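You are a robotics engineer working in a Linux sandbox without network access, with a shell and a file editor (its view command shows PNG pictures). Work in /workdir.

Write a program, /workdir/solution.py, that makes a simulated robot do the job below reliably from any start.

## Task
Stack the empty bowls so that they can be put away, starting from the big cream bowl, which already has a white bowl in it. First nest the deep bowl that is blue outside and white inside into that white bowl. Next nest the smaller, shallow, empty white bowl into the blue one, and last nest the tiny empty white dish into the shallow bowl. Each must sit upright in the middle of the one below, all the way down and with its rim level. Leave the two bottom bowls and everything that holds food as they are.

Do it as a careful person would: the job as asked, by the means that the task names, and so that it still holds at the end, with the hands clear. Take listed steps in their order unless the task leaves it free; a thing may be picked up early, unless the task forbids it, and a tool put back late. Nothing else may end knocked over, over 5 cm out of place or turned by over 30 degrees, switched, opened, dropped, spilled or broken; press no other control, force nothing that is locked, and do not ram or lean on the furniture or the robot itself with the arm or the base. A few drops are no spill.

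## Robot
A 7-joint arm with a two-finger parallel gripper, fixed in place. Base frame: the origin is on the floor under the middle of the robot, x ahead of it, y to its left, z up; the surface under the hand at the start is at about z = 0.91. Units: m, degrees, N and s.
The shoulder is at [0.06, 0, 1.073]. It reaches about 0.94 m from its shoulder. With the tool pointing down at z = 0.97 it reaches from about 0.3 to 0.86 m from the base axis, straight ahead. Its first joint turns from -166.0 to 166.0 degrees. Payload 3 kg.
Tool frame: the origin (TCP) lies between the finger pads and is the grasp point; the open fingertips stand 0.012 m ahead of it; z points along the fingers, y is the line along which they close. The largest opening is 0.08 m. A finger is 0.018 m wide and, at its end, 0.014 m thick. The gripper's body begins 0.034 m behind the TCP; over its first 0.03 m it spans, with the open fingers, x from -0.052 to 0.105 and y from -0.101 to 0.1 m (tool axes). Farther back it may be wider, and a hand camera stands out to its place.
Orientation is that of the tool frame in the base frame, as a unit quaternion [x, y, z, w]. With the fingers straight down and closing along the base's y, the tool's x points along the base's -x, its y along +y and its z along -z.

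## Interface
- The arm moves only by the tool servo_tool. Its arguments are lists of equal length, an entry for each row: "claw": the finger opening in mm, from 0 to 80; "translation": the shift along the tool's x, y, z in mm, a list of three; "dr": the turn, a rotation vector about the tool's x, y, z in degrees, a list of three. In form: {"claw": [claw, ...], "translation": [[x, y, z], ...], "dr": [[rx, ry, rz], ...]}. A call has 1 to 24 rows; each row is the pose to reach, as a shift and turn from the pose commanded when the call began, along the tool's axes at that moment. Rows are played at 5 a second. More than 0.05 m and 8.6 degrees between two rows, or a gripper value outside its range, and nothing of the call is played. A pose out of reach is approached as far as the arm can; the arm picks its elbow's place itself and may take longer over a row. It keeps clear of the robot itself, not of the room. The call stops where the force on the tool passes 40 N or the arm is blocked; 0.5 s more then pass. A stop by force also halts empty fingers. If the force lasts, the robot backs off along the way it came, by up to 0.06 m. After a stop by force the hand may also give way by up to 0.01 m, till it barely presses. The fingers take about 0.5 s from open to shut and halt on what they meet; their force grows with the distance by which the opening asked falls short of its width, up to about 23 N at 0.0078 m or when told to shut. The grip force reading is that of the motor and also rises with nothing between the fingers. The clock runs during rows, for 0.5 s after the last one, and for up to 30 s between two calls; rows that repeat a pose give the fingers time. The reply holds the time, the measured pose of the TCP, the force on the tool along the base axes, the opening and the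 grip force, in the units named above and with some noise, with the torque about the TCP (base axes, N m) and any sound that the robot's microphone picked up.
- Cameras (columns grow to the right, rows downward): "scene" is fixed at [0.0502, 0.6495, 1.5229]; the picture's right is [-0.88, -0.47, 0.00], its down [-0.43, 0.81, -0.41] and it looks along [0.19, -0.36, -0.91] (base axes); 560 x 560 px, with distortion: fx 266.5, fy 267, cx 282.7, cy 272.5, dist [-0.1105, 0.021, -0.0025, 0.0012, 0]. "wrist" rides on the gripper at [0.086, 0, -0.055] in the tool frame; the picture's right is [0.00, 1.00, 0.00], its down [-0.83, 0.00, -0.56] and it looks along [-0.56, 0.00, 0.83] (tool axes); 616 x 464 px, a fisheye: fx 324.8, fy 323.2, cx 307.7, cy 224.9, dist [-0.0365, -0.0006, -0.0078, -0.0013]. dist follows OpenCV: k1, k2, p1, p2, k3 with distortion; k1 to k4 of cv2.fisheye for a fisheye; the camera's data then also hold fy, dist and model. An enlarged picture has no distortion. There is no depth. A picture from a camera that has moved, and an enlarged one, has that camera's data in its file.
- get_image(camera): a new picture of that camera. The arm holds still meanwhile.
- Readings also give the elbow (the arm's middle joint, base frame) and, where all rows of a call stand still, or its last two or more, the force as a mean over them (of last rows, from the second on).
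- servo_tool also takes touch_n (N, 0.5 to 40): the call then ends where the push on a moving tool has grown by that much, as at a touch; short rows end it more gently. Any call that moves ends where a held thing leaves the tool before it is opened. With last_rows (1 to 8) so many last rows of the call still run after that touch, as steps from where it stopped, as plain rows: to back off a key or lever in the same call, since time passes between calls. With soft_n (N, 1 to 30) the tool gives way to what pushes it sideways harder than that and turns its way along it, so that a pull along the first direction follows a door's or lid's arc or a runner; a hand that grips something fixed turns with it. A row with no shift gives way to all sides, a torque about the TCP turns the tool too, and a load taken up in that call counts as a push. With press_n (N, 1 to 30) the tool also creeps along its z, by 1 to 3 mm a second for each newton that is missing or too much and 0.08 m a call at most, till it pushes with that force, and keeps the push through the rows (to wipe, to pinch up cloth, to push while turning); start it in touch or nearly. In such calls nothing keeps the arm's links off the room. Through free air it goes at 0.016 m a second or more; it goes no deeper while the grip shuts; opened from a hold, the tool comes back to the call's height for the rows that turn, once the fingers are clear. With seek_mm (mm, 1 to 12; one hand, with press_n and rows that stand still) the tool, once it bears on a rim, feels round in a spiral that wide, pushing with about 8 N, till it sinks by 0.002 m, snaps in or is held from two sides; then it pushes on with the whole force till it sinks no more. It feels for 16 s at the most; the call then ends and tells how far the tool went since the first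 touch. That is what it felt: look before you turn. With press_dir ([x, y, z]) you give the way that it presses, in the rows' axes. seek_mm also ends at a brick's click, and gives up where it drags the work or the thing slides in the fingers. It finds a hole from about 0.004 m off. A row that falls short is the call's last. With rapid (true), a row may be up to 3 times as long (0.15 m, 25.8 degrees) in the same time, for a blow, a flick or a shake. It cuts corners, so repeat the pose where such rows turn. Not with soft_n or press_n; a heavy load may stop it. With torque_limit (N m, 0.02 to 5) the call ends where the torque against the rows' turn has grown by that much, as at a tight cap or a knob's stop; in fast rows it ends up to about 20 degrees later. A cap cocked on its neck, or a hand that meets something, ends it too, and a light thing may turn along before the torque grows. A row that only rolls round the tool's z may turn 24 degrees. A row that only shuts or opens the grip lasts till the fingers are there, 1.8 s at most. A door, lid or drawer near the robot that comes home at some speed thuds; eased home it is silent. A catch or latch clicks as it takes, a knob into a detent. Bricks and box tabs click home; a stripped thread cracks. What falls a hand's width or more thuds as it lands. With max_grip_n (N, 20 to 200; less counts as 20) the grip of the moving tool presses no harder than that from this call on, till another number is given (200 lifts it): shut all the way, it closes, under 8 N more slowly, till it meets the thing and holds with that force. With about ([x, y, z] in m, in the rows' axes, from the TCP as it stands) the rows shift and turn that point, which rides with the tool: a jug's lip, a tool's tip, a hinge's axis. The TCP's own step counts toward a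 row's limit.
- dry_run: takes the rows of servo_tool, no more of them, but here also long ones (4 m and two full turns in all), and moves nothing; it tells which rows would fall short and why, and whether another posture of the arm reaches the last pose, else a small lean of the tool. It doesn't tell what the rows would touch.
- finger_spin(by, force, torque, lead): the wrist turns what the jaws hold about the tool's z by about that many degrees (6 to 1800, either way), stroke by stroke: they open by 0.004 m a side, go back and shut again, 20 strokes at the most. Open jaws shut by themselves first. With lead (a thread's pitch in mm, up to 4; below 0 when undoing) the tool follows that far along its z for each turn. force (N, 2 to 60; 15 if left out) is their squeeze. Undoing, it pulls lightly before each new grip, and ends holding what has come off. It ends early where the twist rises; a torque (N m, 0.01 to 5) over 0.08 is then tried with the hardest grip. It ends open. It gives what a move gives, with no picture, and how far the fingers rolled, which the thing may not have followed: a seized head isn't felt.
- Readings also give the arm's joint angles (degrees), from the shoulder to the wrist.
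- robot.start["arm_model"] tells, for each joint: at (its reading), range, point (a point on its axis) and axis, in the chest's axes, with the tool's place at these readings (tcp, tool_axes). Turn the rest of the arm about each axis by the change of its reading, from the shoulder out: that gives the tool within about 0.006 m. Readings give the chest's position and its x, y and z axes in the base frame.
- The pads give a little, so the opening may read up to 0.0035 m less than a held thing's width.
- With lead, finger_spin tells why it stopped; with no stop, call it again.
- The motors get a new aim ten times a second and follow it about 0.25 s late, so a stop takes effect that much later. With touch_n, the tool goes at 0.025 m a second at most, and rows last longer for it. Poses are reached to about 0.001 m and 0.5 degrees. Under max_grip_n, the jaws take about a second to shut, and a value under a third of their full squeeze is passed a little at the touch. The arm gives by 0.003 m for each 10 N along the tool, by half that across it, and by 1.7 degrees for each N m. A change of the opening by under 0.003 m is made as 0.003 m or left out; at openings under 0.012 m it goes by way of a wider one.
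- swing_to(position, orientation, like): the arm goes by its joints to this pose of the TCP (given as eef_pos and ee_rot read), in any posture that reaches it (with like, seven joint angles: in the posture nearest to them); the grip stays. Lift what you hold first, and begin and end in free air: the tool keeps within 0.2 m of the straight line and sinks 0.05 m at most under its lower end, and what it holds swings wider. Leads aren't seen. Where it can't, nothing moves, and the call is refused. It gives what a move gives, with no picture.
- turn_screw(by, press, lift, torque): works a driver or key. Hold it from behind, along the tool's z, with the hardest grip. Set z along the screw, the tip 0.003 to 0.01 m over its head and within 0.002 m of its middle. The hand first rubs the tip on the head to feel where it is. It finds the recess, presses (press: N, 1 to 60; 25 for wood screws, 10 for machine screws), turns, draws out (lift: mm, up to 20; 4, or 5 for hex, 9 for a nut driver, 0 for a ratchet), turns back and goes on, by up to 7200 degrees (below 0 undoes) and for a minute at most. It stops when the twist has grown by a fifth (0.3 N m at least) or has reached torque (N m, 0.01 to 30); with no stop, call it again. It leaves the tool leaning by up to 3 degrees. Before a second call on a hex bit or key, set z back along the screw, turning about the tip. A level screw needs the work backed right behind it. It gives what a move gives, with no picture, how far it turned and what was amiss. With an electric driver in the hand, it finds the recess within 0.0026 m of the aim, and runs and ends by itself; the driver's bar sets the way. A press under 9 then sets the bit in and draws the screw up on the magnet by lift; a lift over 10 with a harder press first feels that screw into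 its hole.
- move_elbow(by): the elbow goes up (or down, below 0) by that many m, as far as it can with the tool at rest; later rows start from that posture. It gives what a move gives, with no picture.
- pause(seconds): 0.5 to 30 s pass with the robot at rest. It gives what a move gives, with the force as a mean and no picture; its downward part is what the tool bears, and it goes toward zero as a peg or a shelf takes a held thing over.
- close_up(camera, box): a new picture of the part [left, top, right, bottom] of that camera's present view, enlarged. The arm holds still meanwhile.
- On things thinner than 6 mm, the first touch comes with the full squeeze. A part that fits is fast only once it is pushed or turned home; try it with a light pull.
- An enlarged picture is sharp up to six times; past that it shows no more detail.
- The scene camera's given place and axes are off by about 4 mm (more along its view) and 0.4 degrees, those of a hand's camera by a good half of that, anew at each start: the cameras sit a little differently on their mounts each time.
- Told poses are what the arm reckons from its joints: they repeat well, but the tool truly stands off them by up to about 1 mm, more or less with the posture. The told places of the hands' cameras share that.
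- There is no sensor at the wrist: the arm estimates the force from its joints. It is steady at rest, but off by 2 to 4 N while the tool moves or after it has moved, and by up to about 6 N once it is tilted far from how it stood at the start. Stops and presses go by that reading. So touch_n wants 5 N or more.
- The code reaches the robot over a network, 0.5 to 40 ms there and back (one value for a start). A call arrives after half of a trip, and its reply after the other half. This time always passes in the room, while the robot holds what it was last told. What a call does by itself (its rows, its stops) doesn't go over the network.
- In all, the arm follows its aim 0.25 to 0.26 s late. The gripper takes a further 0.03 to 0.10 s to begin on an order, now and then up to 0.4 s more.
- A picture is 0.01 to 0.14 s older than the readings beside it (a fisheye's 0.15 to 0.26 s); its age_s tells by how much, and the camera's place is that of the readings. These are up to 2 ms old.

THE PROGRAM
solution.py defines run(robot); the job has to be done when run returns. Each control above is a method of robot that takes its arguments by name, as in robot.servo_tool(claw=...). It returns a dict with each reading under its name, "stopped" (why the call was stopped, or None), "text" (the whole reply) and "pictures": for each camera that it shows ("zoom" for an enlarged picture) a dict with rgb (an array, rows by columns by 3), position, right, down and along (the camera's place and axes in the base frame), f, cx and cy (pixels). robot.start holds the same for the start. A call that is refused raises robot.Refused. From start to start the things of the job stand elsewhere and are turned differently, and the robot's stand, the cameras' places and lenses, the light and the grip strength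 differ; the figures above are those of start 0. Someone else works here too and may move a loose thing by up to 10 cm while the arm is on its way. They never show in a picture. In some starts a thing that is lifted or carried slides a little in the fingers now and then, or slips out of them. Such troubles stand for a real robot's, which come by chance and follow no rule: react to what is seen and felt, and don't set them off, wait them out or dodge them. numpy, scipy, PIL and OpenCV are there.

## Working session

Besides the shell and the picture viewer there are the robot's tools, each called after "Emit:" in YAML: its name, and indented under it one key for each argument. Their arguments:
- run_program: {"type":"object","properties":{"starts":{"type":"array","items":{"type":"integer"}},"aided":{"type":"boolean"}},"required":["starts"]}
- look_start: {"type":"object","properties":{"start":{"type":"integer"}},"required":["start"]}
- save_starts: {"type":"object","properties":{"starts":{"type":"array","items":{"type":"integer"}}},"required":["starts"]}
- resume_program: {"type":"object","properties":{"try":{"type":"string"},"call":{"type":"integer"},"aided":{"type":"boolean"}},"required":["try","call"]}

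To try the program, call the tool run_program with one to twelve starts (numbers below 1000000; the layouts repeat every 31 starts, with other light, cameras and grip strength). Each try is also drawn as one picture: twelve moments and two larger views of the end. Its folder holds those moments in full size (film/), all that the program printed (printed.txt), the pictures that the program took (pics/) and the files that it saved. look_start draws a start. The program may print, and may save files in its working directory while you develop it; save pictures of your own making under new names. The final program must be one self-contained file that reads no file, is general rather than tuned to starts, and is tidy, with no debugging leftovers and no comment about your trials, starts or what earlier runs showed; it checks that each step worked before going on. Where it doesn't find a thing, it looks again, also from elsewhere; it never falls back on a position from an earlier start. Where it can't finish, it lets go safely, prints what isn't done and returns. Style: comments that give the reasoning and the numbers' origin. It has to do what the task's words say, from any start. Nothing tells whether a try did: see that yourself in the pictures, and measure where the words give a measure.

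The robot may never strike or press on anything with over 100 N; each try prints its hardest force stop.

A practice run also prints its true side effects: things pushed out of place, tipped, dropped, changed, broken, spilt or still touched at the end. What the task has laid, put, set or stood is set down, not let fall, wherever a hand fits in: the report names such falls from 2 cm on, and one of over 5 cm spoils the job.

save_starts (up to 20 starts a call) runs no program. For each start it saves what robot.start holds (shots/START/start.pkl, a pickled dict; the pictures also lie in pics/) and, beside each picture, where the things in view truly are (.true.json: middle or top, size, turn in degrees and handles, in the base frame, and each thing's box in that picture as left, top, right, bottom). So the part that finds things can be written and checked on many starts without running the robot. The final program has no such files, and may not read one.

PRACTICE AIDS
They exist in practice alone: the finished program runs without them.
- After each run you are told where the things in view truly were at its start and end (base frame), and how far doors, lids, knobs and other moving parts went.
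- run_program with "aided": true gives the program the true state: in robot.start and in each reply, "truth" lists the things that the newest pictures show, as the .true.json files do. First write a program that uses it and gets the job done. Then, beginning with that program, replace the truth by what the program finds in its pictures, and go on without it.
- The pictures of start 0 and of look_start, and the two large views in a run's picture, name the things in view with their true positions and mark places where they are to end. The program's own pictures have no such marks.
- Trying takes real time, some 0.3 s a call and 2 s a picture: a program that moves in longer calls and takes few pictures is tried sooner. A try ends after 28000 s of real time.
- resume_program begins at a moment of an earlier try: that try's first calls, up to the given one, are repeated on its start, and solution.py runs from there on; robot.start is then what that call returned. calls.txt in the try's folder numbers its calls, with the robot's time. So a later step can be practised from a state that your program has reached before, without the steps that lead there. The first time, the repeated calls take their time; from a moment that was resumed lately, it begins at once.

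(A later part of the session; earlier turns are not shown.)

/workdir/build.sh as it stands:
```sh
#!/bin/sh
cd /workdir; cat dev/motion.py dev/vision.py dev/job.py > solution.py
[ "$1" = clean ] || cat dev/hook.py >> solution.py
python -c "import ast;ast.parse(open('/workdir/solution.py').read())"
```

```bash
cd /workdir && cat dev/vision.py
```

```text
# ------------------------------------------------------------------------------- seeing rims

COUNTER = 0.91
# radius: of the rim's bright line; height and nested: of that line over the counter, with the bowl
# on the counter and in the stack; mix: weights of log red, green and blue that fall most at the
# rim's outer edge (white to blue for the blue bowl, warm to neutral for the cream one).
Bowl = namedtuple("Bowl", "name radius height nested mix")
GREY = (0.3, 0.35, 0.35)
CREAM = Bowl("cream bowl", 0.1235, 0.100, 0.100, (2.0, 0.0, -2.0))
WHITE = Bowl("white bowl", 0.0744, 0.067, 0.075, GREY)
BLUE = Bowl("blue bowl", 0.0730, 0.068, 0.101, (1.3, 0.2, -0.5))
SHALLOW = Bowl("shallow bowl", 0.0605, 0.0395, 0.0805, GREY)
DISH = Bowl("tiny dish", 0.0397, 0.0235, 0.0705, GREY)
Rim = namedtuple("Rim", "centre axis")
# How far a fit may expect a rim to be off in height (m) and tilt (rad): a bowl that stands on its
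# foot, the same through a camera that is not yet calibrated, and a bowl that may lie askew.
STANDING, ROUGH, LOOSE = (0.002, 0.003), (0.004, 0.01), (0.02, 0.3)


def level(spot, height):
    return Rim(np.array([spot[0], spot[1], COUNTER + height]), UP)


def apart(a, b):
    """Distance as seen from above."""
    return np.linalg.norm((a - b)[..., :2], axis=-1)


def tipping(axis):
    """The least rotation that takes the vertical to this axis."""
    return Rot.from_quat([-axis[1], axis[0], 0, 1 + axis[2]]).as_matrix()


def spokes(axis, n):
    """n unit vectors evenly round an axis."""
    a = np.linspace(0, 2 * np.pi, n, endpoint=False)
    return np.column_stack([np.cos(a), np.sin(a), 0 * a]) @ tipping(axis).T


def square(half, step):
    """A level grid of points round the origin."""
    ticks = step * np.arange(-round(half / step), round(half / step) + 1)
    x, y = np.meshgrid(ticks, ticks)
    return np.stack([x, y, 0 * x], -1)


def shell(bowl, rim):
    """Points on a bowl's outside, with some 5 mm to spare."""
    depths = np.linspace(0, 1, 6)[:, None, None]
    radii = (bowl.radius + 0.005) * np.sqrt(1 - 0.7 * depths ** 2)
    sunk = depths * (bowl.height + 0.008) - 0.004
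    return (rim.centre + spokes(rim.axis, 60) * radii - rim.axis * sunk).reshape(-1, 3)


class View:
    """A wrist picture, with the hand and its load masked out. Colours are kept as logarithms, so
    that an edge's strength depends on neither the light nor the colour cast. `mount`, shared by
    all views, is the shift and turn by which the camera sits off its told pose."""

    def __init__(self, picture, mount, p, R, width, load=None):
        self.lens, self.mount = picture, mount
        axes = np.column_stack([picture[k] for k in ("right", "down", "along")])
        self.told = np.array(picture["position"], float), Rot.from_matrix(axes).as_matrix()
        self.colour = np.log(cv2.GaussianBlur(picture["rgb"].astype(np.float32), (0, 0), 0.7) + 12)
        self.clear = np.zeros(self.colour.shape[:2], np.uint8)
        self.clear[3:-3, 3:-3] = 1

        def outline(points):
            return self.project(points)[0].astype(np.int32)
        # The body's lower face and the two tapering fingers, in the tool frame, a little oversize.
        body = [[0.024, y, -0.034] for y in np.linspace(-0.2, 0.2, 41)] + [[-0.1, y, -0.034] for y in (0.3, 0, -0.3)]
        fingers = [[[x * half, side * (width / 2000 + y), z] for x in (-1, 1)
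                    for half, thick, z in ((0.011, 0.016, 0.014), (0.014, 0.031, -0.04)) for y in (-0.003, thick)]
                   for side in (-1, 1)]
        cv2.fillPoly(self.clear, [outline(p + np.array(body) @ R.T)], 0)
        for solid in list(p + np.array(fingers) @ R.T) + ([] if load is None else [load]):
            cv2.fillConvexPoly(self.clear, cv2.convexHull(outline(solid)), 0)
        # The pale counter makes up most of a picture's brighter half, and so tells what white is.
        some = self.colour[self.clear > 0][::7]
        self.white = np.median(some[some[:, 1] >= np.median(some[:, 1])], axis=0)

    def grain(self, point):
        """A pixel's size at this point; from close by, the lip's roundness is the limit instead."""
        return max(np.linalg.norm(point - self.told[0]) / self.lens["f"], 0.0007)

    def pose(self):
        origin, axes = self.told
        return origin + axes @ self.mount[:3], axes @ Rot.from_rotvec(self.mount[3:]).as_matrix()

    def project(self, points):
        """Pixels by OpenCV's fisheye model, and which points lie within the lens's field."""
        origin, axes = self.pose()
        x, y, z = np.moveaxis(((points - origin) @ axes).astype(np.float32), -1, 0)
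        r = np.hypot(x, y) + 1e-9
        off_axis = np.arctan2(r, z)
        s = off_axis * np.polyval([*self.lens["dist"][::-1], 1], np.minimum(off_axis, 1.3) ** 2) / r
        pixels = np.stack([self.lens["f"] * x * s + self.lens["cx"], self.lens["fy"] * y * s + self.lens["cy"]], -1)
        return pixels.astype(np.float32), off_axis < 1.02

    def sample(self, points):
        """The colours at a grid of points, and which of them are in sight."""
        pixels, ahead = self.project(points)
        seen = ahead & (cv2.remap(self.clear, pixels, None, cv2.INTER_NEAREST) > 0)
        return cv2.remap(self.colour, pixels, None, cv2.INTER_LINEAR), seen


def falls(view, bowl, rim, offsets):
    """Points along spokes across a supposed rim, at offsets a quarter pixel apart, and by how much
    the picture darkens outwards there, per pixel."""
    points = rim.centre + spokes(rim.axis, 120)[:, None] * (bowl.radius + offsets)[:, None]
    colour, seen = view.sample(points)
    smooth = gaussian_filter1d(colour @ bowl.mix, 0.8, axis=0, mode="wrap")
    seen = seen.all(1)
    return points[seen], -4 * gaussian_filter1d(smooth, 2, axis=1, order=1)[seen]


def edge_rays(view, bowl, rim, window):
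    """Rays, in the camera's axes, to each spoke's best edge within `window` of the supposed rim.
    A fall of under 1.2 % a pixel is taken for the camera's grain."""
    grain = view.grain(rim.centre)
    window = max(window, 2 * grain)
    offsets = np.arange(-2 * grain - window, 2 * grain + window, grain / 4)
    points, fall = falls(view, bowl, rim, offsets)
    peak = (fall >= np.roll(fall, 1, 1)) & (fall > np.roll(fall, -1, 1)) & (np.abs(offsets) <= window)
    merit = peak * fall * np.exp(-0.5 * (offsets / window) ** 2)
    good = np.flatnonzero(merit.max(1) > 0.012)
    origin, axes = view.pose()
    return (points[good, merit[good].argmax(1)] - origin) @ axes


def misses(view, rays, bowl, rim):
    """By how many pixels the rays pass the rim."""
    origin, axes = view.pose()
    rays = rays @ axes.T
    hits = origin + rays * ((rim.centre - origin) @ rim.axis / (rays @ rim.axis))[:, None] - rim.centre
    r = np.linalg.norm(hits, axis=1)
    slant = np.einsum("ij,ij->i", rays, hits) / r / (rays @ rim.axis)
    return (r - bowl.radius) / np.hypot(1, slant) / view.grain(rim.centre)


def support(views, bowl, rim):
    """The share of the rim whose edge outdoes all others within 5 pixels. With edges at random it
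    is about 0.25, on a real rim 0.55 or more. An arc of under 135 degrees counts for less."""
    scores, px = [], np.arange(-5, 5.1, 0.25)
    for view in views:
        fall = falls(view, bowl, rim, px * view.grain(rim.centre))[1].clip(0)
        on, off = fall[:, np.abs(px) <= 0.75].max(1), fall[:, np.abs(px) >= 2].max(1)
        scores += list(on ** 2 / (on ** 2 + off ** 2 + 0.015 ** 2))
    return np.sum(scores) / max(len(scores), 45 * len(views))


def fit_rim(views, bowl, guess, doubt=STANDING, calibrate=False):
    """Fit the rim to the edges in ever narrower windows; gives the rim and its support. With
    `calibrate` the camera's mount is fitted too, within its stated error of 2.5 mm and 0.25 degrees."""
    sigma = np.array([0.02, 0.02, doubt[0], doubt[1], doubt[1]] + calibrate * ([0.0025] * 3 + [0.0045] * 3))
    x = np.zeros(len(sigma))

    def model(x):
        if calibrate:
            views[0].mount[:] = x[5:]
        return Rim(guess.centre + x[:3], Rot.from_rotvec([x[3], x[4], 0]).apply(guess.axis))

    def residuals(x):
        # Cauchy's loss ignores stray edges; neighbouring spokes err alike, so nine count as one.
        rim = model(x)
        miss = np.concatenate([misses(view, rays, bowl, rim) for view, rays in zip(views, edges)])
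        return np.r_[np.sign(miss) * np.sqrt(np.log1p((miss / 0.7) ** 2)) / 3, x / sigma]
    for window in calibrate * [0.008] + [0.005, 0.0025, 0.0]:
        edges = [edge_rays(view, bowl, model(x), window) for view in views]
        if sum(map(len, edges)) < 25:
            break
        x = least_squares(residuals, x, x_scale=np.minimum(sigma, 0.003), xtol=1e-3, ftol=1e-4).x
    return model(x), support(views, bowl, model(x))


def looks_empty(views, bowl, rim):
    """Food is tinted or dark; an empty bowl is white inside, if up to 60 % darker in its shade."""
    inside = rim.centre + spokes(rim.axis, 24)[:, None] * np.linspace(0.2, 0.8, 7)[:, None] * bowl.radius
    colour = np.concatenate([c[seen] - view.white for view in views for c, seen in [view.sample(inside)]])
    tint = np.hypot(colour[:, 0] - colour[:, 1], colour[:, 2] - colour[:, 1])
    return np.sum((tint < 0.22) & (colour[:, 1] > -0.9)) > 0.8 * len(colour)


def ring_peaks(views, bowl, plane, half):
    """Likely rims in a plane, within `half` of its centre, with their votes. Redrawn on that plane,
    a rim is a circle of known radius, and each edge votes for the centre that it faces. Three
    harmonics of its direction make the vote sharp; its strength saturates, as white on white is faint."""
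    step = min(0.0025, bowl.radius / 23)
    grid = plane.centre + square(half + bowl.radius, step) @ tipping(plane.axis).T
    x, y, _ = np.moveaxis(square(bowl.radius + 4 * step, step), -1, 0)
    ring = np.exp(-0.5 * ((np.hypot(x, y) - bowl.radius) / step) ** 2)
    ring /= ring.sum()
    waves = [(n, wave) for n in (1, 2, 3) for wave in (np.cos, np.sin)]
    edges, seen_by = 0, 0
    for view in views:
        colour, seen = view.sample(grid)
        seen = cv2.erode(seen.astype(np.float32), np.ones((5, 5)))
        image = cv2.GaussianBlur(colour @ np.float32(bowl.mix), (0, 0), 0.7)
        gx, gy = (cv2.Sobel(image, -1, *d, scale=1 / 8) for d in ((1, 0), (0, 1)))
        size, slope = np.hypot(gx, gy), np.arctan2(gy, gx)
        edges = edges + seen * size / (size + 0.006) * np.array([wave(n * slope) for n, wave in waves])
        seen_by = seen_by + seen

    def around(image, kernel):
        return cv2.filter2D(image, -1, kernel.astype(np.float32), borderType=cv2.BORDER_CONSTANT)
    votes = sum(around(e, ring * wave(n * np.arctan2(-y, -x))) for e, (n, wave) in zip(edges, waves))
    votes /= 3 * (around(seen_by, ring) + 0.3 * len(views))
    peaks = (votes == cv2.dilate(votes, np.ones((9, 9)))) & (votes > 0.15)
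    return [(Rim(spot, plane.axis), vote) for spot, vote in zip(grid[peaks], votes[peaks])]


def sightings(views, bowl, planes, half, doubt=STANDING, wanted=lambda rim: True):
    """The six likeliest empty bowls of this kind, fitted: (rim, support), the best first."""
    peaks = sorted((peak for plane in planes for peak in ring_peaks(views, bowl, plane, half)), key=lambda p: -p[1])
    likely = (rim for rim, _ in peaks if wanted(rim) and looks_empty(views, bowl, rim))
    fits = [fit_rim(views, bowl, rim, doubt) for _, rim in zip(range(6), likely)]
    return sorted((fit for fit in fits if wanted(fit[0])), key=lambda fit: -fit[1])


def raised_points(views, centre):
    """Points on whatever stands over 2 cm high round a place, by stereo: each patch of the first
    view gets the height at which it clearly matches all the other views best."""
    first, others = views[0], views[1:]
    origin = first.pose()[0]
    floor = level(centre + 0.2 * (centre - origin), 0).centre + square(0.4, 0.0025)
    heights = np.arange(COUNTER, COUNTER + 0.2, 0.005)
    total = np.ones(3, np.float32)

    def at(z):
        return origin + (floor - origin) * (origin[2] - z) / (origin[2] - COUNTER)

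    def patches(view, points):
        colour, seen = view.sample(points)
        mean = cv2.blur(colour, (7, 7))
        spread = (cv2.blur(colour ** 2, (7, 7)) - mean ** 2) @ total + 0.03 ** 2  # blank patches match nothing
        return colour, mean, spread, cv2.erode(seen.astype(np.uint8), np.ones((7, 7)))

    def likeness(view, z):
        b, mean_b, spread_b, seen_b = patches(view, at(z))
        return (cv2.blur(a * b, (7, 7)) - mean_a * mean_b) @ total / np.sqrt(spread_a * spread_b) * seen_a * seen_b
    a, mean_a, spread_a, seen_a = patches(first, floor)
    match = np.array([np.min([likeness(view, z) for view in others], axis=0) for z in heights])
    z = heights[match.argmax(0)]
    rival = np.where(np.abs(heights[:, None, None] - z) > 0.02, match, 0).max(0)
    sure = (match.max(0) > 0.6) & (match.max(0) > rival + 0.15)
    agree = np.abs(cv2.medianBlur(np.float32(z * sure), 5) - z) < 0.008
    return at(z[..., None])[sure & agree & (z > COUNTER + 0.02)]
```

```bash
cd /workdir && cat dev/job.py; cat dev/hook.py; cat rep.sh
```

```text
# ----------------------------------------------------------------------------------- the job

ORDER = (BLUE, SHALLOW, DISH)
BELOW = {BLUE: WHITE, SHALLOW: BLUE, DISH: SHALLOW}
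CAMERA = np.array([0.086, 0.0, -0.055])  # in the tool frame
TIPS = 0.012                             # the fingertips' lead on the TCP
CLEAR_Z = COUNTER + 0.30                 # over the tallest things, bottles of 0.26 m
# The gripper's body and its narrower camera bracket, as boxes in the tool frame.
HAND_BOXES = np.array([[[-0.052, -0.101, -0.3], [0.035, 0.101, -0.034]],
                       [[0.035, -0.04, -0.3], [0.105, 0.04, -0.034]]])
# Rows of five pictures, 30 degrees apart, that cover the counter: first bearing, reach, z, pitch.
SWEEPS = [(85, 0.55, 1.32, 10), (100, 0.45, 1.24, 15), (92, 0.62, 1.24, 0)]

# The blue bowl is wider than the jaws and is pinched by its wall, with the hand rolled to the wall's
# slope; nested, 25 mm of that wall stand clear of the white bowl. The other two sink below the blue
# rim, where no finger fits round them, so the fingers are spread inside them. The depths keep the
# gripper's body some 7 mm over the blue rim.
# offset: of the grip from the bowl's axis; depth: of the tips under the rim; enter, hold, leave:
# openings; widths: what the opening reads on a good hold (a 3 mm wall, or the bore less two fingers).
Grip = namedtuple("Grip", "offset roll depth enter hold leave widths")
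GRIPS = {BLUE: Grip(0.0735, 18, 0.019, 30, 0, 16, (1.5, 14)),
         SHALLOW: Grip(0.0, 0, 0.0185, 55, 80, 55, (65, 78.5)),
         DISH: Grip(0.0, 0, 0.0095, 22, 80, 22, (29, 48))}
# A held bowl: its rim in the tool frame, and the pose of the hand that took it.
Load = namedtuple("Load", "bowl rim origin")


class GiveUp(Exception):
    """The job can't be finished; says why."""


def grasp_pose(bowl, rim, yaw):
    grip, T = GRIPS[bowl], tipping(rim.axis)
    R = T @ attitude(yaw, grip.roll)
    return rim.centre + T @ attitude(yaw)[:, 1] * grip.offset + R[:, 2] * (grip.depth - TIPS), R


def carry_z(bowl):
    """The TCP's height at which the bowl's foot passes 25 mm over the stack."""
    return COUNTER + BLUE.nested + 0.025 + bowl.height - GRIPS[bowl].depth + TIPS


def crowding(points, p, R):
    """How many points the hand would hit; those within a finger's width or so count in part."""
    local = ((points - p) @ R)[:, None]
    gap = np.linalg.norm(local - np.clip(local, HAND_BOXES[:, 0], HAND_BOXES[:, 1]), axis=-1).min(1)
    return np.exp(-gap / 0.012).sum()


class Job:
    def __init__(self, robot):
        self.robot, self.arm = robot, Arm(robot)
        self.mount = np.zeros(6)    # see View
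        self.overview = []          # views of the whole counter
        self.clutter = {}           # points on the things round each bowl
        self.last_seen = {}         # where to look first for a bowl
        self.stack = {}             # the rims of the white bowl and of those found seated in it
        self.times_set = Counter()
        self.load = None

    # Looking.

    def snap(self):
        """A picture is up to 0.26 s older than its readings, so the arm first has to come to rest."""
        self.arm.reading = self.robot.pause(seconds=0.5)
        picture = self.robot.get_image(camera="wrist")["pictures"]["wrist"]
        load = shell(self.load.bowl, self.held_rim()) if self.load else None
        return View(picture, self.mount, self.arm.p, self.arm.R, self.arm.width, load)

    def rise(self):
        """Go up to the clear height, drawing in to what the arm reaches up there."""
        arm, p = self.arm, self.arm.p
        if p[2] < CLEAR_Z - 0.02:
            arm.move(polar(bearing(p), min(reach(p), 0.74), max(p[2], COUNTER + 0.17)))
            arm.move(polar(bearing(p), min(reach(p), 0.60), CLEAR_Z), attitude(angles(p, arm.R)[0]))

    def look_from(self, p, R):
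        self.rise()
        if self.arm.claw < 80:
            self.arm.grip(80)  # open fingers hide the least
        self.arm.swing(p, R)
        return self.snap()

    def sweep(self, first, radius, z, pitch):
        bearings = first - 30.0 * np.arange(5)
        self.overview = [self.look_from(polar(b, radius, z), attitude(b, 0, pitch)) for b in bearings]

    def fan(self, spot):
        """Three views side by side, 7 cm apart and 0.38 m up, which suits stereo."""
        b, r = bearing(spot), np.clip(reach(spot) - 0.1, 0.35, 0.48)
        R = attitude(b, 0, np.clip(30 - np.degrees(np.arctan2(reach(spot) - r, 0.34)), -5, 10))
        left, middle, right = (self.look_from(polar(b, r + out, COUNTER + 0.38) + side * R[:, 1] - R @ CAMERA, R)
                               for out, side in ((0.02, 0.07), (-0.04, 0.0), (0.02, -0.07)))
        return [middle, left, right]

    def ring(self, spot):
        """Three views from all round, in which the errors that each makes in the tilt cancel."""
        turns = [-60, 60, 180]
        if angles(self.arm.p, self.arm.R)[0] - bearing(self.arm.p) > 60:
            turns.reverse()
        poses = [attitude(bearing(spot) + turn) for turn in turns]
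        return [self.look_from(np.array([*spot[:2], CLEAR_Z]) + 0.04 * R[:, 0], R) for R in poses]

    def in_stack(self, spot):
        return bool(self.stack) and apart(spot, self.stack[WHITE].centre) < CREAM.radius

    def leads(self, bowl):
        """Where the overview seems to show the bowl; places on which views agree come first."""
        found = []
        for view in self.overview:
            origin, axes = view.pose()
            plane = level(origin + 0.4 * axes[:, 2], bowl.nested if bowl is WHITE else bowl.height)
            for rim, score in sightings([view], bowl, [plane], 0.4, ROUGH, lambda rim: not self.in_stack(rim.centre)):
                if bowl is WHITE:  # only the cream rim round it tells it from the blue bowl, and is fainter
                    score = min(score, 0.15 + fit_rim([view], CREAM, level(rim.centre, CREAM.height), ROUGH)[1])
                if score > 0.45 and reach(rim.centre) < 0.86:
                    found.append((rim.centre, score - 0.4))
        return sorted((spot for spot, _ in found),
                      key=lambda spot: -sum(weight for other, weight in found if apart(spot, other) < 0.02))

    def search(self, bowl, inspect):
        """Inspect the bowl's last place and then the leads, with new overviews while none holds."""
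        spots = [self.last_seen[bowl]] if bowl in self.last_seen else []
        for sweep in ([None] if self.overview else []) + SWEEPS:
            if sweep:
                self.sweep(*sweep)
            tried = []
            for _ in range(3):
                spots = spots or [s for s in self.leads(bowl) if all(apart(s, t) > 0.04 for t in tried)][:1]
                if not spots:
                    break
                tried.append(spots.pop())
                rim = inspect(bowl, tried[-1])
                if rim:
                    return rim
        raise GiveUp(f"the {bowl.name} is nowhere to be seen with its open side up")

    def inspect_base(self, bowl, spot):
        """Measure the white bowl in the cream one. Its rim stands level at a known height, so views
        of it from all round and from close by calibrate the camera as well."""
        views = self.fan(spot)
        for rim, score in sightings(views, bowl, [level(spot, bowl.nested)], 0.12, ROUGH)[:2]:
            if score > 0.45 and fit_rim(views, CREAM, level(rim.centre, CREAM.height), ROUGH)[1] > 0.3:
                around = self.ring(rim.centre)
                self.arm.move([*self.arm.p[:2], COUNTER + 0.19])
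                around.append(self.snap())
                rim, score = fit_rim(around, bowl, level(rim.centre, bowl.nested), (0.0003, 0.002), calibrate=True)
                if score > 0.6:
                    points = raised_points(views, rim.centre)
                    self.clutter[bowl] = points[apart(points, rim.centre) > CREAM.radius + 0.02]
                    return rim
                self.mount[:] = 0
        self.overview.append(views[-1])
        return None

    def find(self, views, bowl, spot):
        """The bowl's rim within 0.12 m of a place (someone may have moved it by 0.1), or None. It is
        sought upright first, then tipped and raised; with so many more guesses, the bar is higher."""
        def possible(rim):  # no lower than it can stand; this tells the white bowl from the blue one
            return rim.centre[2] > COUNTER + (bowl.nested if self.in_stack(rim.centre) else bowl.height) - 0.008
        nested = self.in_stack(spot)
        upright = level(spot, bowl.nested if nested else bowl.height)
        askew = [Rim(upright.centre + dz * UP, np.cos(tip) * UP + np.sin(tip) * side)
                 for tip, n in ((0, 1), (np.radians(18), 6), (np.radians(36), 12))
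                 for side in spokes(UP, n) for dz in np.arange(-0.012, 0.05, 0.012)]
        for planes, doubt, bar in (([upright], LOOSE if nested else STANDING, 0.46), (askew, LOOSE, 0.5)):
            for rim, score in sightings(views, bowl, planes, 0.12, doubt, possible)[:1]:
                if score > bar and min(support([view], bowl, rim) for view in views) > 0.3:
                    return level(rim.centre, bowl.height) if doubt is STANDING else rim
        return None

    def inspect(self, bowl, spot):
        """Measure a bowl at about this place, and what stands round it; None if it isn't there."""
        nested = self.in_stack(spot)
        views = self.ring(self.stack[WHITE].centre) if nested else self.fan(spot)
        rim = self.find(views, bowl, spot)
        if nested:
            self.recheck(views)
        if not rim:
            self.overview.append(views[-1])
        elif not self.in_stack(rim.centre):
            # The cream bowl is too plain for stereo, so its known shape is added, as densely.
            points = raised_points(views, rim.centre)
            cream = shell(CREAM, level(self.stack[WHITE].centre, CREAM.height)).repeat(4, 0)
            self.clutter[bowl] = np.r_[points[apart(points, rim.centre) > bowl.radius + 0.015], cream]
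        elif nested:
            self.clutter[bowl] = self.clutter[WHITE]
        else:
            return self.inspect(bowl, rim.centre)
        return rim

    def misfit(self, bowl, rim):
        """How badly a bowl sits; 1 is 5 mm off the middle, 4 mm too high, or a rim that rises 3.5 mm
        to one side. Each is about three times what the views can tell."""
        return max(apart(rim.centre, self.stack[BELOW[bowl]].centre) / 0.005,
                   (rim.centre[2] - COUNTER - bowl.nested) / 0.004,
                   bowl.radius * np.hypot(*rim.axis[:2]) / 0.0035)

    def recheck(self, views):
        """A seated bowl that has since been knocked is to be done again, and so are those in it."""
        knocked = False
        for bowl in ORDER:
            if bowl in self.stack:
                rim = self.find(views, bowl, self.stack[bowl].centre)
                knocked = knocked or bool(rim and self.misfit(bowl, rim) > 2)
                if knocked:
                    del self.stack[bowl]
                elif rim:
                    self.stack[bowl] = rim

    def stack_shift(self, bowl):
        """How far the stack has been moved, as seen past the held bowl; None if it isn't seen."""
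        view, top = self.snap(), WHITE if bowl is BLUE else BLUE
        known = self.stack[top]
        seen, score = fit_rim([view], top, known)
        if score > 0.45 and apart(seen.centre, known.centre) < 0.004:
            return np.zeros(3)
        for seen, score in sightings([view], top, [known], 0.12)[:1]:
            if score > 0.55:
                return (seen.centre - known.centre) * [1, 1, 0]
        return None

    # Handling.

    def choose_yaw(self, bowl, rim, points, liked):
        """The reachable yaw that best keeps the hand off its neighbours; else the one nearest to
        `liked`, which counts from the bearing. The last joint allows -110 to 200 from there."""
        turns = np.arange(-110, 201, 10.0)
        yaws = bearing(rim.centre) + turns
        costs = [crowding(points, *grasp_pose(bowl, rim, yaw)) for yaw in yaws] + ((turns - liked) / 25) ** 2
        for yaw in yaws[np.argsort(costs)]:
            p, R = grasp_pose(bowl, rim, yaw)
            way = arc(waypoint(self.arm.p, self.arm.R), waypoint(np.array([*p[:2], carry_z(bowl)]), R))
            if self.arm.can_follow([way(f) for f in np.arange(1, 7) / 6] + [(p, R)]):
                return yaw
        raise GiveUp(f"the hand can't reach the place for the {bowl.name}")

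    def held_rim(self):
        return Rim(self.arm.p + self.arm.R @ self.load.rim.centre, self.arm.R @ self.load.rim.axis)

    def notice_slip(self):
        """The load is gone if the robot says so, or if the fingers have run to their stop."""
        arm = self.arm
        if self.load and ("left the tool" in (arm.reading["stopped"] or "") or abs(arm.width - arm.claw) < 1.0):
            self.last_seen[self.load.bowl] = self.held_rim().centre
            self.load = None

    def carry(self, p, R, step):
        """Move with the load; False if it slipped out or the way was blocked."""
        arrived = self.arm.move(p, R, step=step)
        self.notice_slip()
        return arrived and bool(self.load)

    def feel_to(self, p, R, slack):
        """Creep on till a touch; True if that ends within `slack` of p. 5 N, the least that the arm
        can feel, is also reached by noise, so a stop counts only if another push gets no farther."""
        arm, load = self.arm, self.load
        for _ in range(6):
            before = arm.p
            arm.move(p, R, step=0.005, touch_n=5)
            self.notice_slip()
            if np.linalg.norm(arm.p - p) < slack:
                return True
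            if np.linalg.norm(arm.p - before) < 0.002 or self.load is not load:
                break
        return False

    def let_go(self, bowl):
        """Spread fingers are wedged in their bowl, and flick it aside unless they come off slowly."""
        arm = self.arm
        arm.grip(GRIPS[bowl].leave, step=80.0 if bowl is BLUE else 2.0)
        self.load = None
        arm.move(arm.p - 0.05 * arm.R[:, 2], step=0.012)

    def pick(self, bowl, rim):
        """Grip the bowl; False if it has been moved, the hand is held up or the grip misses."""
        arm, grip = self.arm, GRIPS[bowl]
        self.last_seen[bowl] = rim.centre
        yaw = self.choose_yaw(bowl, rim, self.clutter[bowl], 30 if bowl is BLUE else 0)
        p, R = grasp_pose(bowl, rim, yaw)
        arm.swing(polar(bearing(p), min(reach(p), 0.6), CLEAR_Z), R)
        arm.claw = float(grip.enter)
        hover = p - 0.11 * R[:, 2]
        arm.move(hover, R)
        # Look from there and again with the tips 25 mm over the rim. A close view is about as good
        # as the estimate so far, so the two are averaged.
        for ahead in (grip.depth + 0.025, 0.0):
            seen, score = fit_rim([self.snap()], bowl, rim)
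            if score < 0.35 or np.linalg.norm(seen.centre - rim.centre) > 0.005:
                break
            rim = Rim(rim.centre + (seen.centre - rim.centre) * [0.5, 0.5, 0], rim.axis)
            p, R = grasp_pose(bowl, rim, yaw)
            arm.move(p + R[:, 2] * ((arm.p - p) @ R[:, 2]), R)
            if not self.feel_to(p - ahead * R[:, 2], R, 0.003):
                break
        else:
            arm.grip(grip.hold)
            if grip.widths[0] < arm.width < grip.widths[1]:
                self.load = Load(bowl, Rim(R.T @ (rim.centre - p), R.T @ rim.axis), (p, R))
                return True
            self.let_go(bowl)
        arm.move(hover, R, step=0.02)
        return False

    def lift(self):
        """Straight up to the carrying height, slowly till the bowl is free."""
        arm, z = self.arm, carry_z(self.load.bowl)
        return arm.p[2] > z - 0.005 or (self.carry(arm.p + 0.025 * UP, arm.R, 0.012)
                                        and self.carry([*arm.p[:2], max(z, arm.p[2])], arm.R, 0.025))

    def set_down(self, p, R, slack):
        """Lower the load to this pose of the hand, and let go once it is felt to stand, unless that
        is over `slack` too high. The aim lies 5 mm deeper, which the arm's give takes up."""
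        arm, bowl = self.arm, self.load.bowl
        self.last_seen[bowl] = p + R @ self.load.rim.centre
        if self.carry(p + 0.035 * UP, R, 0.015):
            self.feel_to(p - 0.005 * UP, R, 0.009)
        if self.load and arm.p[2] < p[2] + slack:
            if bowl is not BLUE:
                arm.move(arm.p + 0.0015 * UP, R)  # 5 N of push is 1.5 mm of give
            self.let_go(bowl)

    def place(self):
        """Carry the load over the stack, check that the stack is still there, and set it in."""
        arm, (bowl, held, (p, R)) = self.arm, self.load
        if not self.lift():
            return

        def seat():
            return level(self.stack[BELOW[bowl]].centre, bowl.nested)
        yaw = self.choose_yaw(bowl, seat(), self.clutter[WHITE], np.clip(angles(p, R)[0] - bearing(p), 0, 90))
        R = attitude(yaw, GRIPS[bowl].roll)
        R = tipping(R @ held.axis).T @ R  # levels the bowl
        # Places beside and above, from which to look if the load hides a stack that has been moved.
        asides = [attitude(yaw) @ [x, y, -0.07] for x, y in ((0.1, 0), (0, 0.1), (0, -0.1), (-0.1, 0))]
        aside = np.zeros(3)
        for _ in range(8):
            p = seat().centre - R @ held.centre
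            if not self.carry(np.array([*p[:2], carry_z(bowl)]) + aside, R, 0.03):
                return
            shift = self.stack_shift(bowl)
            if shift is None:
                if not asides:
                    return
                aside = asides.pop(0)
            elif shift.any() or aside.any():
                self.stack = {b: Rim(rim.centre + shift, rim.axis) for b, rim in self.stack.items()}
                aside = np.zeros(3)
            else:
                # A bowl that has slid in the fingers lands early, but by less than the grip's depth.
                self.times_set[bowl] += 1
                self.set_down(p, R, GRIPS[bowl].depth)
                return

    def put_back(self):
        """Set a bowl that is still in the hand down where it was taken, or as near as the arm gets."""
        if self.load:
            self.lift()
        if self.load:
            p, R = self.load.origin
            self.carry([*p[:2], carry_z(self.load.bowl)], R, 0.03)
            if self.load:
                self.set_down(np.array([*self.arm.p[:2], p[2]]), self.arm.R, np.inf)

    # The plan.

    def left(self):
        return [bowl for bowl in ORDER if bowl not in self.stack]

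    def work(self):
        """Each round looks at the next bowl, and either finds it seated or sets it into the stack.
        So a bowl that was moved, missed, dropped or badly set is simply met again in the next one."""
        if not self.arm.leave_start():
            raise GiveUp("the arm found no way to the counter")
        self.stack[WHITE] = self.search(WHITE, self.inspect_base)
        for _ in range(24):  # two rounds a bowl if all goes well
            bowl = self.left()[0]
            rim = self.search(bowl, self.inspect)
            if self.left()[0] is not bowl:
                continue
            # A small misfit that outlasts new settings is the views' own error, and is let pass.
            if self.misfit(bowl, rim) < np.clip(0.75 + 0.25 * self.times_set[bowl], 1.0, 1.5):
                self.stack[bowl] = rim
                if not self.left():
                    return
            elif self.pick(bowl, rim):
                self.place()
                self.put_back()
        raise GiveUp(f"the {self.left()[0].name} could not be set level in the middle")


def run(robot):
    job = Job(robot)
    try:
        job.work()
        print("Done: all three bowls are nested.")
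    except (GiveUp, robot.Refused) as why:
        print(f"Not done: {', '.join(bowl.name for bowl in job.left())} not nested, because {why}.")
    finally:
        job.put_back()
        job.rise()


# ---- development hook ----
import pickle, time, traceback
_run = run
def tilt(axis): return np.degrees(np.arccos(min(axis[2], 1.0)))
def run(robot):
    log=[]; known={}; out=open('notes.txt','w'); state={'r':robot.start,'tag':'start'}
    NAME={'white bowl':'white','blue bowl':'blue','shallow bowl':'sh','tiny dish':'dish','cream bowl':'cream'}
    FULL={'cream':.1,'white':.068,'blue':.068,'sh':.041,'dish':.025}
    def say(*a): print(f"{state['r']['t']:6.1f}",*a,file=out); out.flush()
    def note(T):
        for t in T or []:
            if 'centre' not in t: continue
            if t['name']=='cereal bowl':
                k='white' if abs(t['centre'][2]-0.952)<.0025 and t.get('tilt',0)<9 else 'blue'
            else: k={'serving bowl':'cream','small white bowl':'sh','sauce dish':'dish'}.get(t['name'])
            if k:
                if k in known and (k in('cream',) or known[k]['centre'][2]<.946 and t['centre'][2]<.946) and np.linalg.norm(np.subtract(known[k]['centre'],t['centre']))>.01: say('MOVED',k,known[k]['centre'],t['centre'],t.get('tilt'),'tcp',state['r']['eef_pos'])
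                known[k]=t
    class P:
        start=robot.start; Refused=robot.Refused
        def __getattr__(s,n):
            def f(**kw):
                t1=time.time()
                try: r=getattr(robot,n)(**kw)
                except robot.Refused as e: say('REFUSED',n,str(e)[:200]); raise
                note(r.get('truth'))
                if 'eef_pos' in r: state['r']=r
                if r.get('stopped'): say('stop',r['eef_pos'],r['wrist_force'],'w',r['grip_width'],r['stopped'][:60])
                if n=='servo_tool' and 'out of reach' in r['text']: say('SHORT',r['eef_pos'])
                if n=='get_image':
                    pic=r['pictures']['wrist']
                    log.append(dict(tag=state['tag'],cam='wrist',pic={k:v for k,v in pic.items() if k!='rgb'},jpg=cv2.imencode('.png',pic['rgb'])[1],truth=r.get('truth'),known=dict(known),state={k:v for k,v in state['r'].items() if k not in('pictures','truth')},mount=state['job'].mount.copy(),load=state['job'].load and (state['job'].load[0].name,tuple(state['job'].load[1]))))
                return r
            return f
    def err(bowl,rim):
        k=NAME[bowl.name]; s=f'{np.round(rim.centre,4).tolist()} tilt {tilt(rim.axis):.1f}'
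        if k in known: s+=f" err {((rim.centre-known[k]['centre']-rim.axis*(bowl.height-FULL[k]/2))*1000).round(1).tolist()} true tilt {known[k].get('tilt')}"
        return s
    def fmt(x):
        if isinstance(x,Bowl): return NAME[x.name]
        if isinstance(x,Rim): return f'Rim({np.round(x.centre,3).tolist()},{tilt(x.axis):.1f})'
        if isinstance(x,np.ndarray): return str(x.round(3).tolist()) if x.size<7 else '..'
        if isinstance(x,float): return f'{x:.2f}'
        if isinstance(x,View) or callable(x): return ''
        if isinstance(x,(list,tuple)): return '['+','.join(fmt(y) for y in x[:4])+']'
        return str(x)
    def wrap(n):
        g=getattr(Job,n)
        def f(s,*a,**kw):
            state['job']=s; old=state['tag']; state['tag']=n+('_'+fmt(a[0]) if a and isinstance(a[0],Bowl) else '')
            try: r=g(s,*a,**kw)
            finally: state['tag']=old
            x=''
            if n.startswith('inspect') and r: x=err(a[0],r)
            if n=='inspect_base': x+=f' mount {(s.mount[:3]*1000).round(1)} {np.degrees(s.mount[3:]).round(2)}'
            if n in('pick','let_go','feel_to'): x=f'w {s.arm.width:.1f} tcp {s.arm.p.tolist()}'
            if n in('stack_shift',) and s.load: b,h=s.load[:2]; x='held '+err(b,Rim(s.arm.p+s.arm.R@h.centre,s.arm.R@h.axis))+f' w {s.arm.width:.1f}'
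            say(f'#{len(log)}',n,*[fmt(y) for y in a],'->',fmt(r),x)
            return r
        setattr(Job,n,f)
    for n in HOOKED: wrap(n)
    global sightings, fit_rim
    _s,_f=sightings,fit_rim; depth=[0]
    def sightings(views,bowl,planes,*a,**kw):
        depth[0]+=1; r=_s(views,bowl,planes,*a,**kw); depth[0]-=1
        if not state['tag'].startswith('leads'): say('   sight',fmt(bowl),len(views),len(planes),fmt(r[:2]))
        return r
    def fit_rim(views,bowl,*a,**kw):
        r=_f(views,bowl,*a,**kw)
        if not depth[0] and not state['tag'].startswith('leads'): say('   fit',fmt(bowl),len(views),err(bowl,r[0]),fmt(r[1]))
        return r
    t0=time.time()
    if 'INJECT' in globals(): INJECT(say,known)
    try: _run(P())
    except Exception as e: print('CRASH',repr(e)); say(traceback.format_exc())
    finally:
        say('FINAL',*[(k,(1000*(np.array(known[k]['centre'])-known[b]['centre'])).round().tolist(),known[k]['tilt']) for k,b in(('blue','white'),('sh','blue'),('dish','sh')) if k in known and b in known])
        pickle.dump(log,open('log.pkl','wb')); say('END',len(log),'pictures',round(time.time()-t0),'s real'); out.close()
HOOKED='sweep leads inspect_base inspect choose_yaw pick feel_to let_go stack_shift place misfit'.split()
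#!/bin/sh
# short report of a batch: rep.sh 015
cd /workdir
for d in runs/$1_start*; do echo "== $d $(grep END $d/notes.txt | cut -c1-50)"; grep -E "MOVED|REFUSED|SHORT|left the tool|passed its limit|pick .*False|feel_to.*False|inspect.*> None|stack_shift.*None|INJ|FINAL" $d/notes.txt | cut -c1-170; echo "   widths: $(grep -E ' pick ' $d/notes.txt | grep -v False | sed -E 's/.*pick ([a-z]+).* w ([0-9.]+).*/\1 \2/' | tr '\n' ' ') sweeps $(grep -c sweep $d/notes.txt) misfits $(grep misfit $d/notes.txt | awk '$NF<5{printf "%s%s ",substr($4,1,1),$NF}') heldz $(grep stack_shift $d/notes.txt | sed -E 's/.*err \[.*, .*, (.*)\] true.*/\1/' | tr '\n' ' ')"; done
```

```bash
cd /workdir && ./build.sh clean && awk 'length>120' solution.py | wc -l && wc -l solution.py && python -m pyflakes solution.py; grep -n "hook\|truth\|open(" solution.py; cp solution.py old/clean_v1.py
```

```text
0
803 solution.py
python3.13: No module named pyflakes
```

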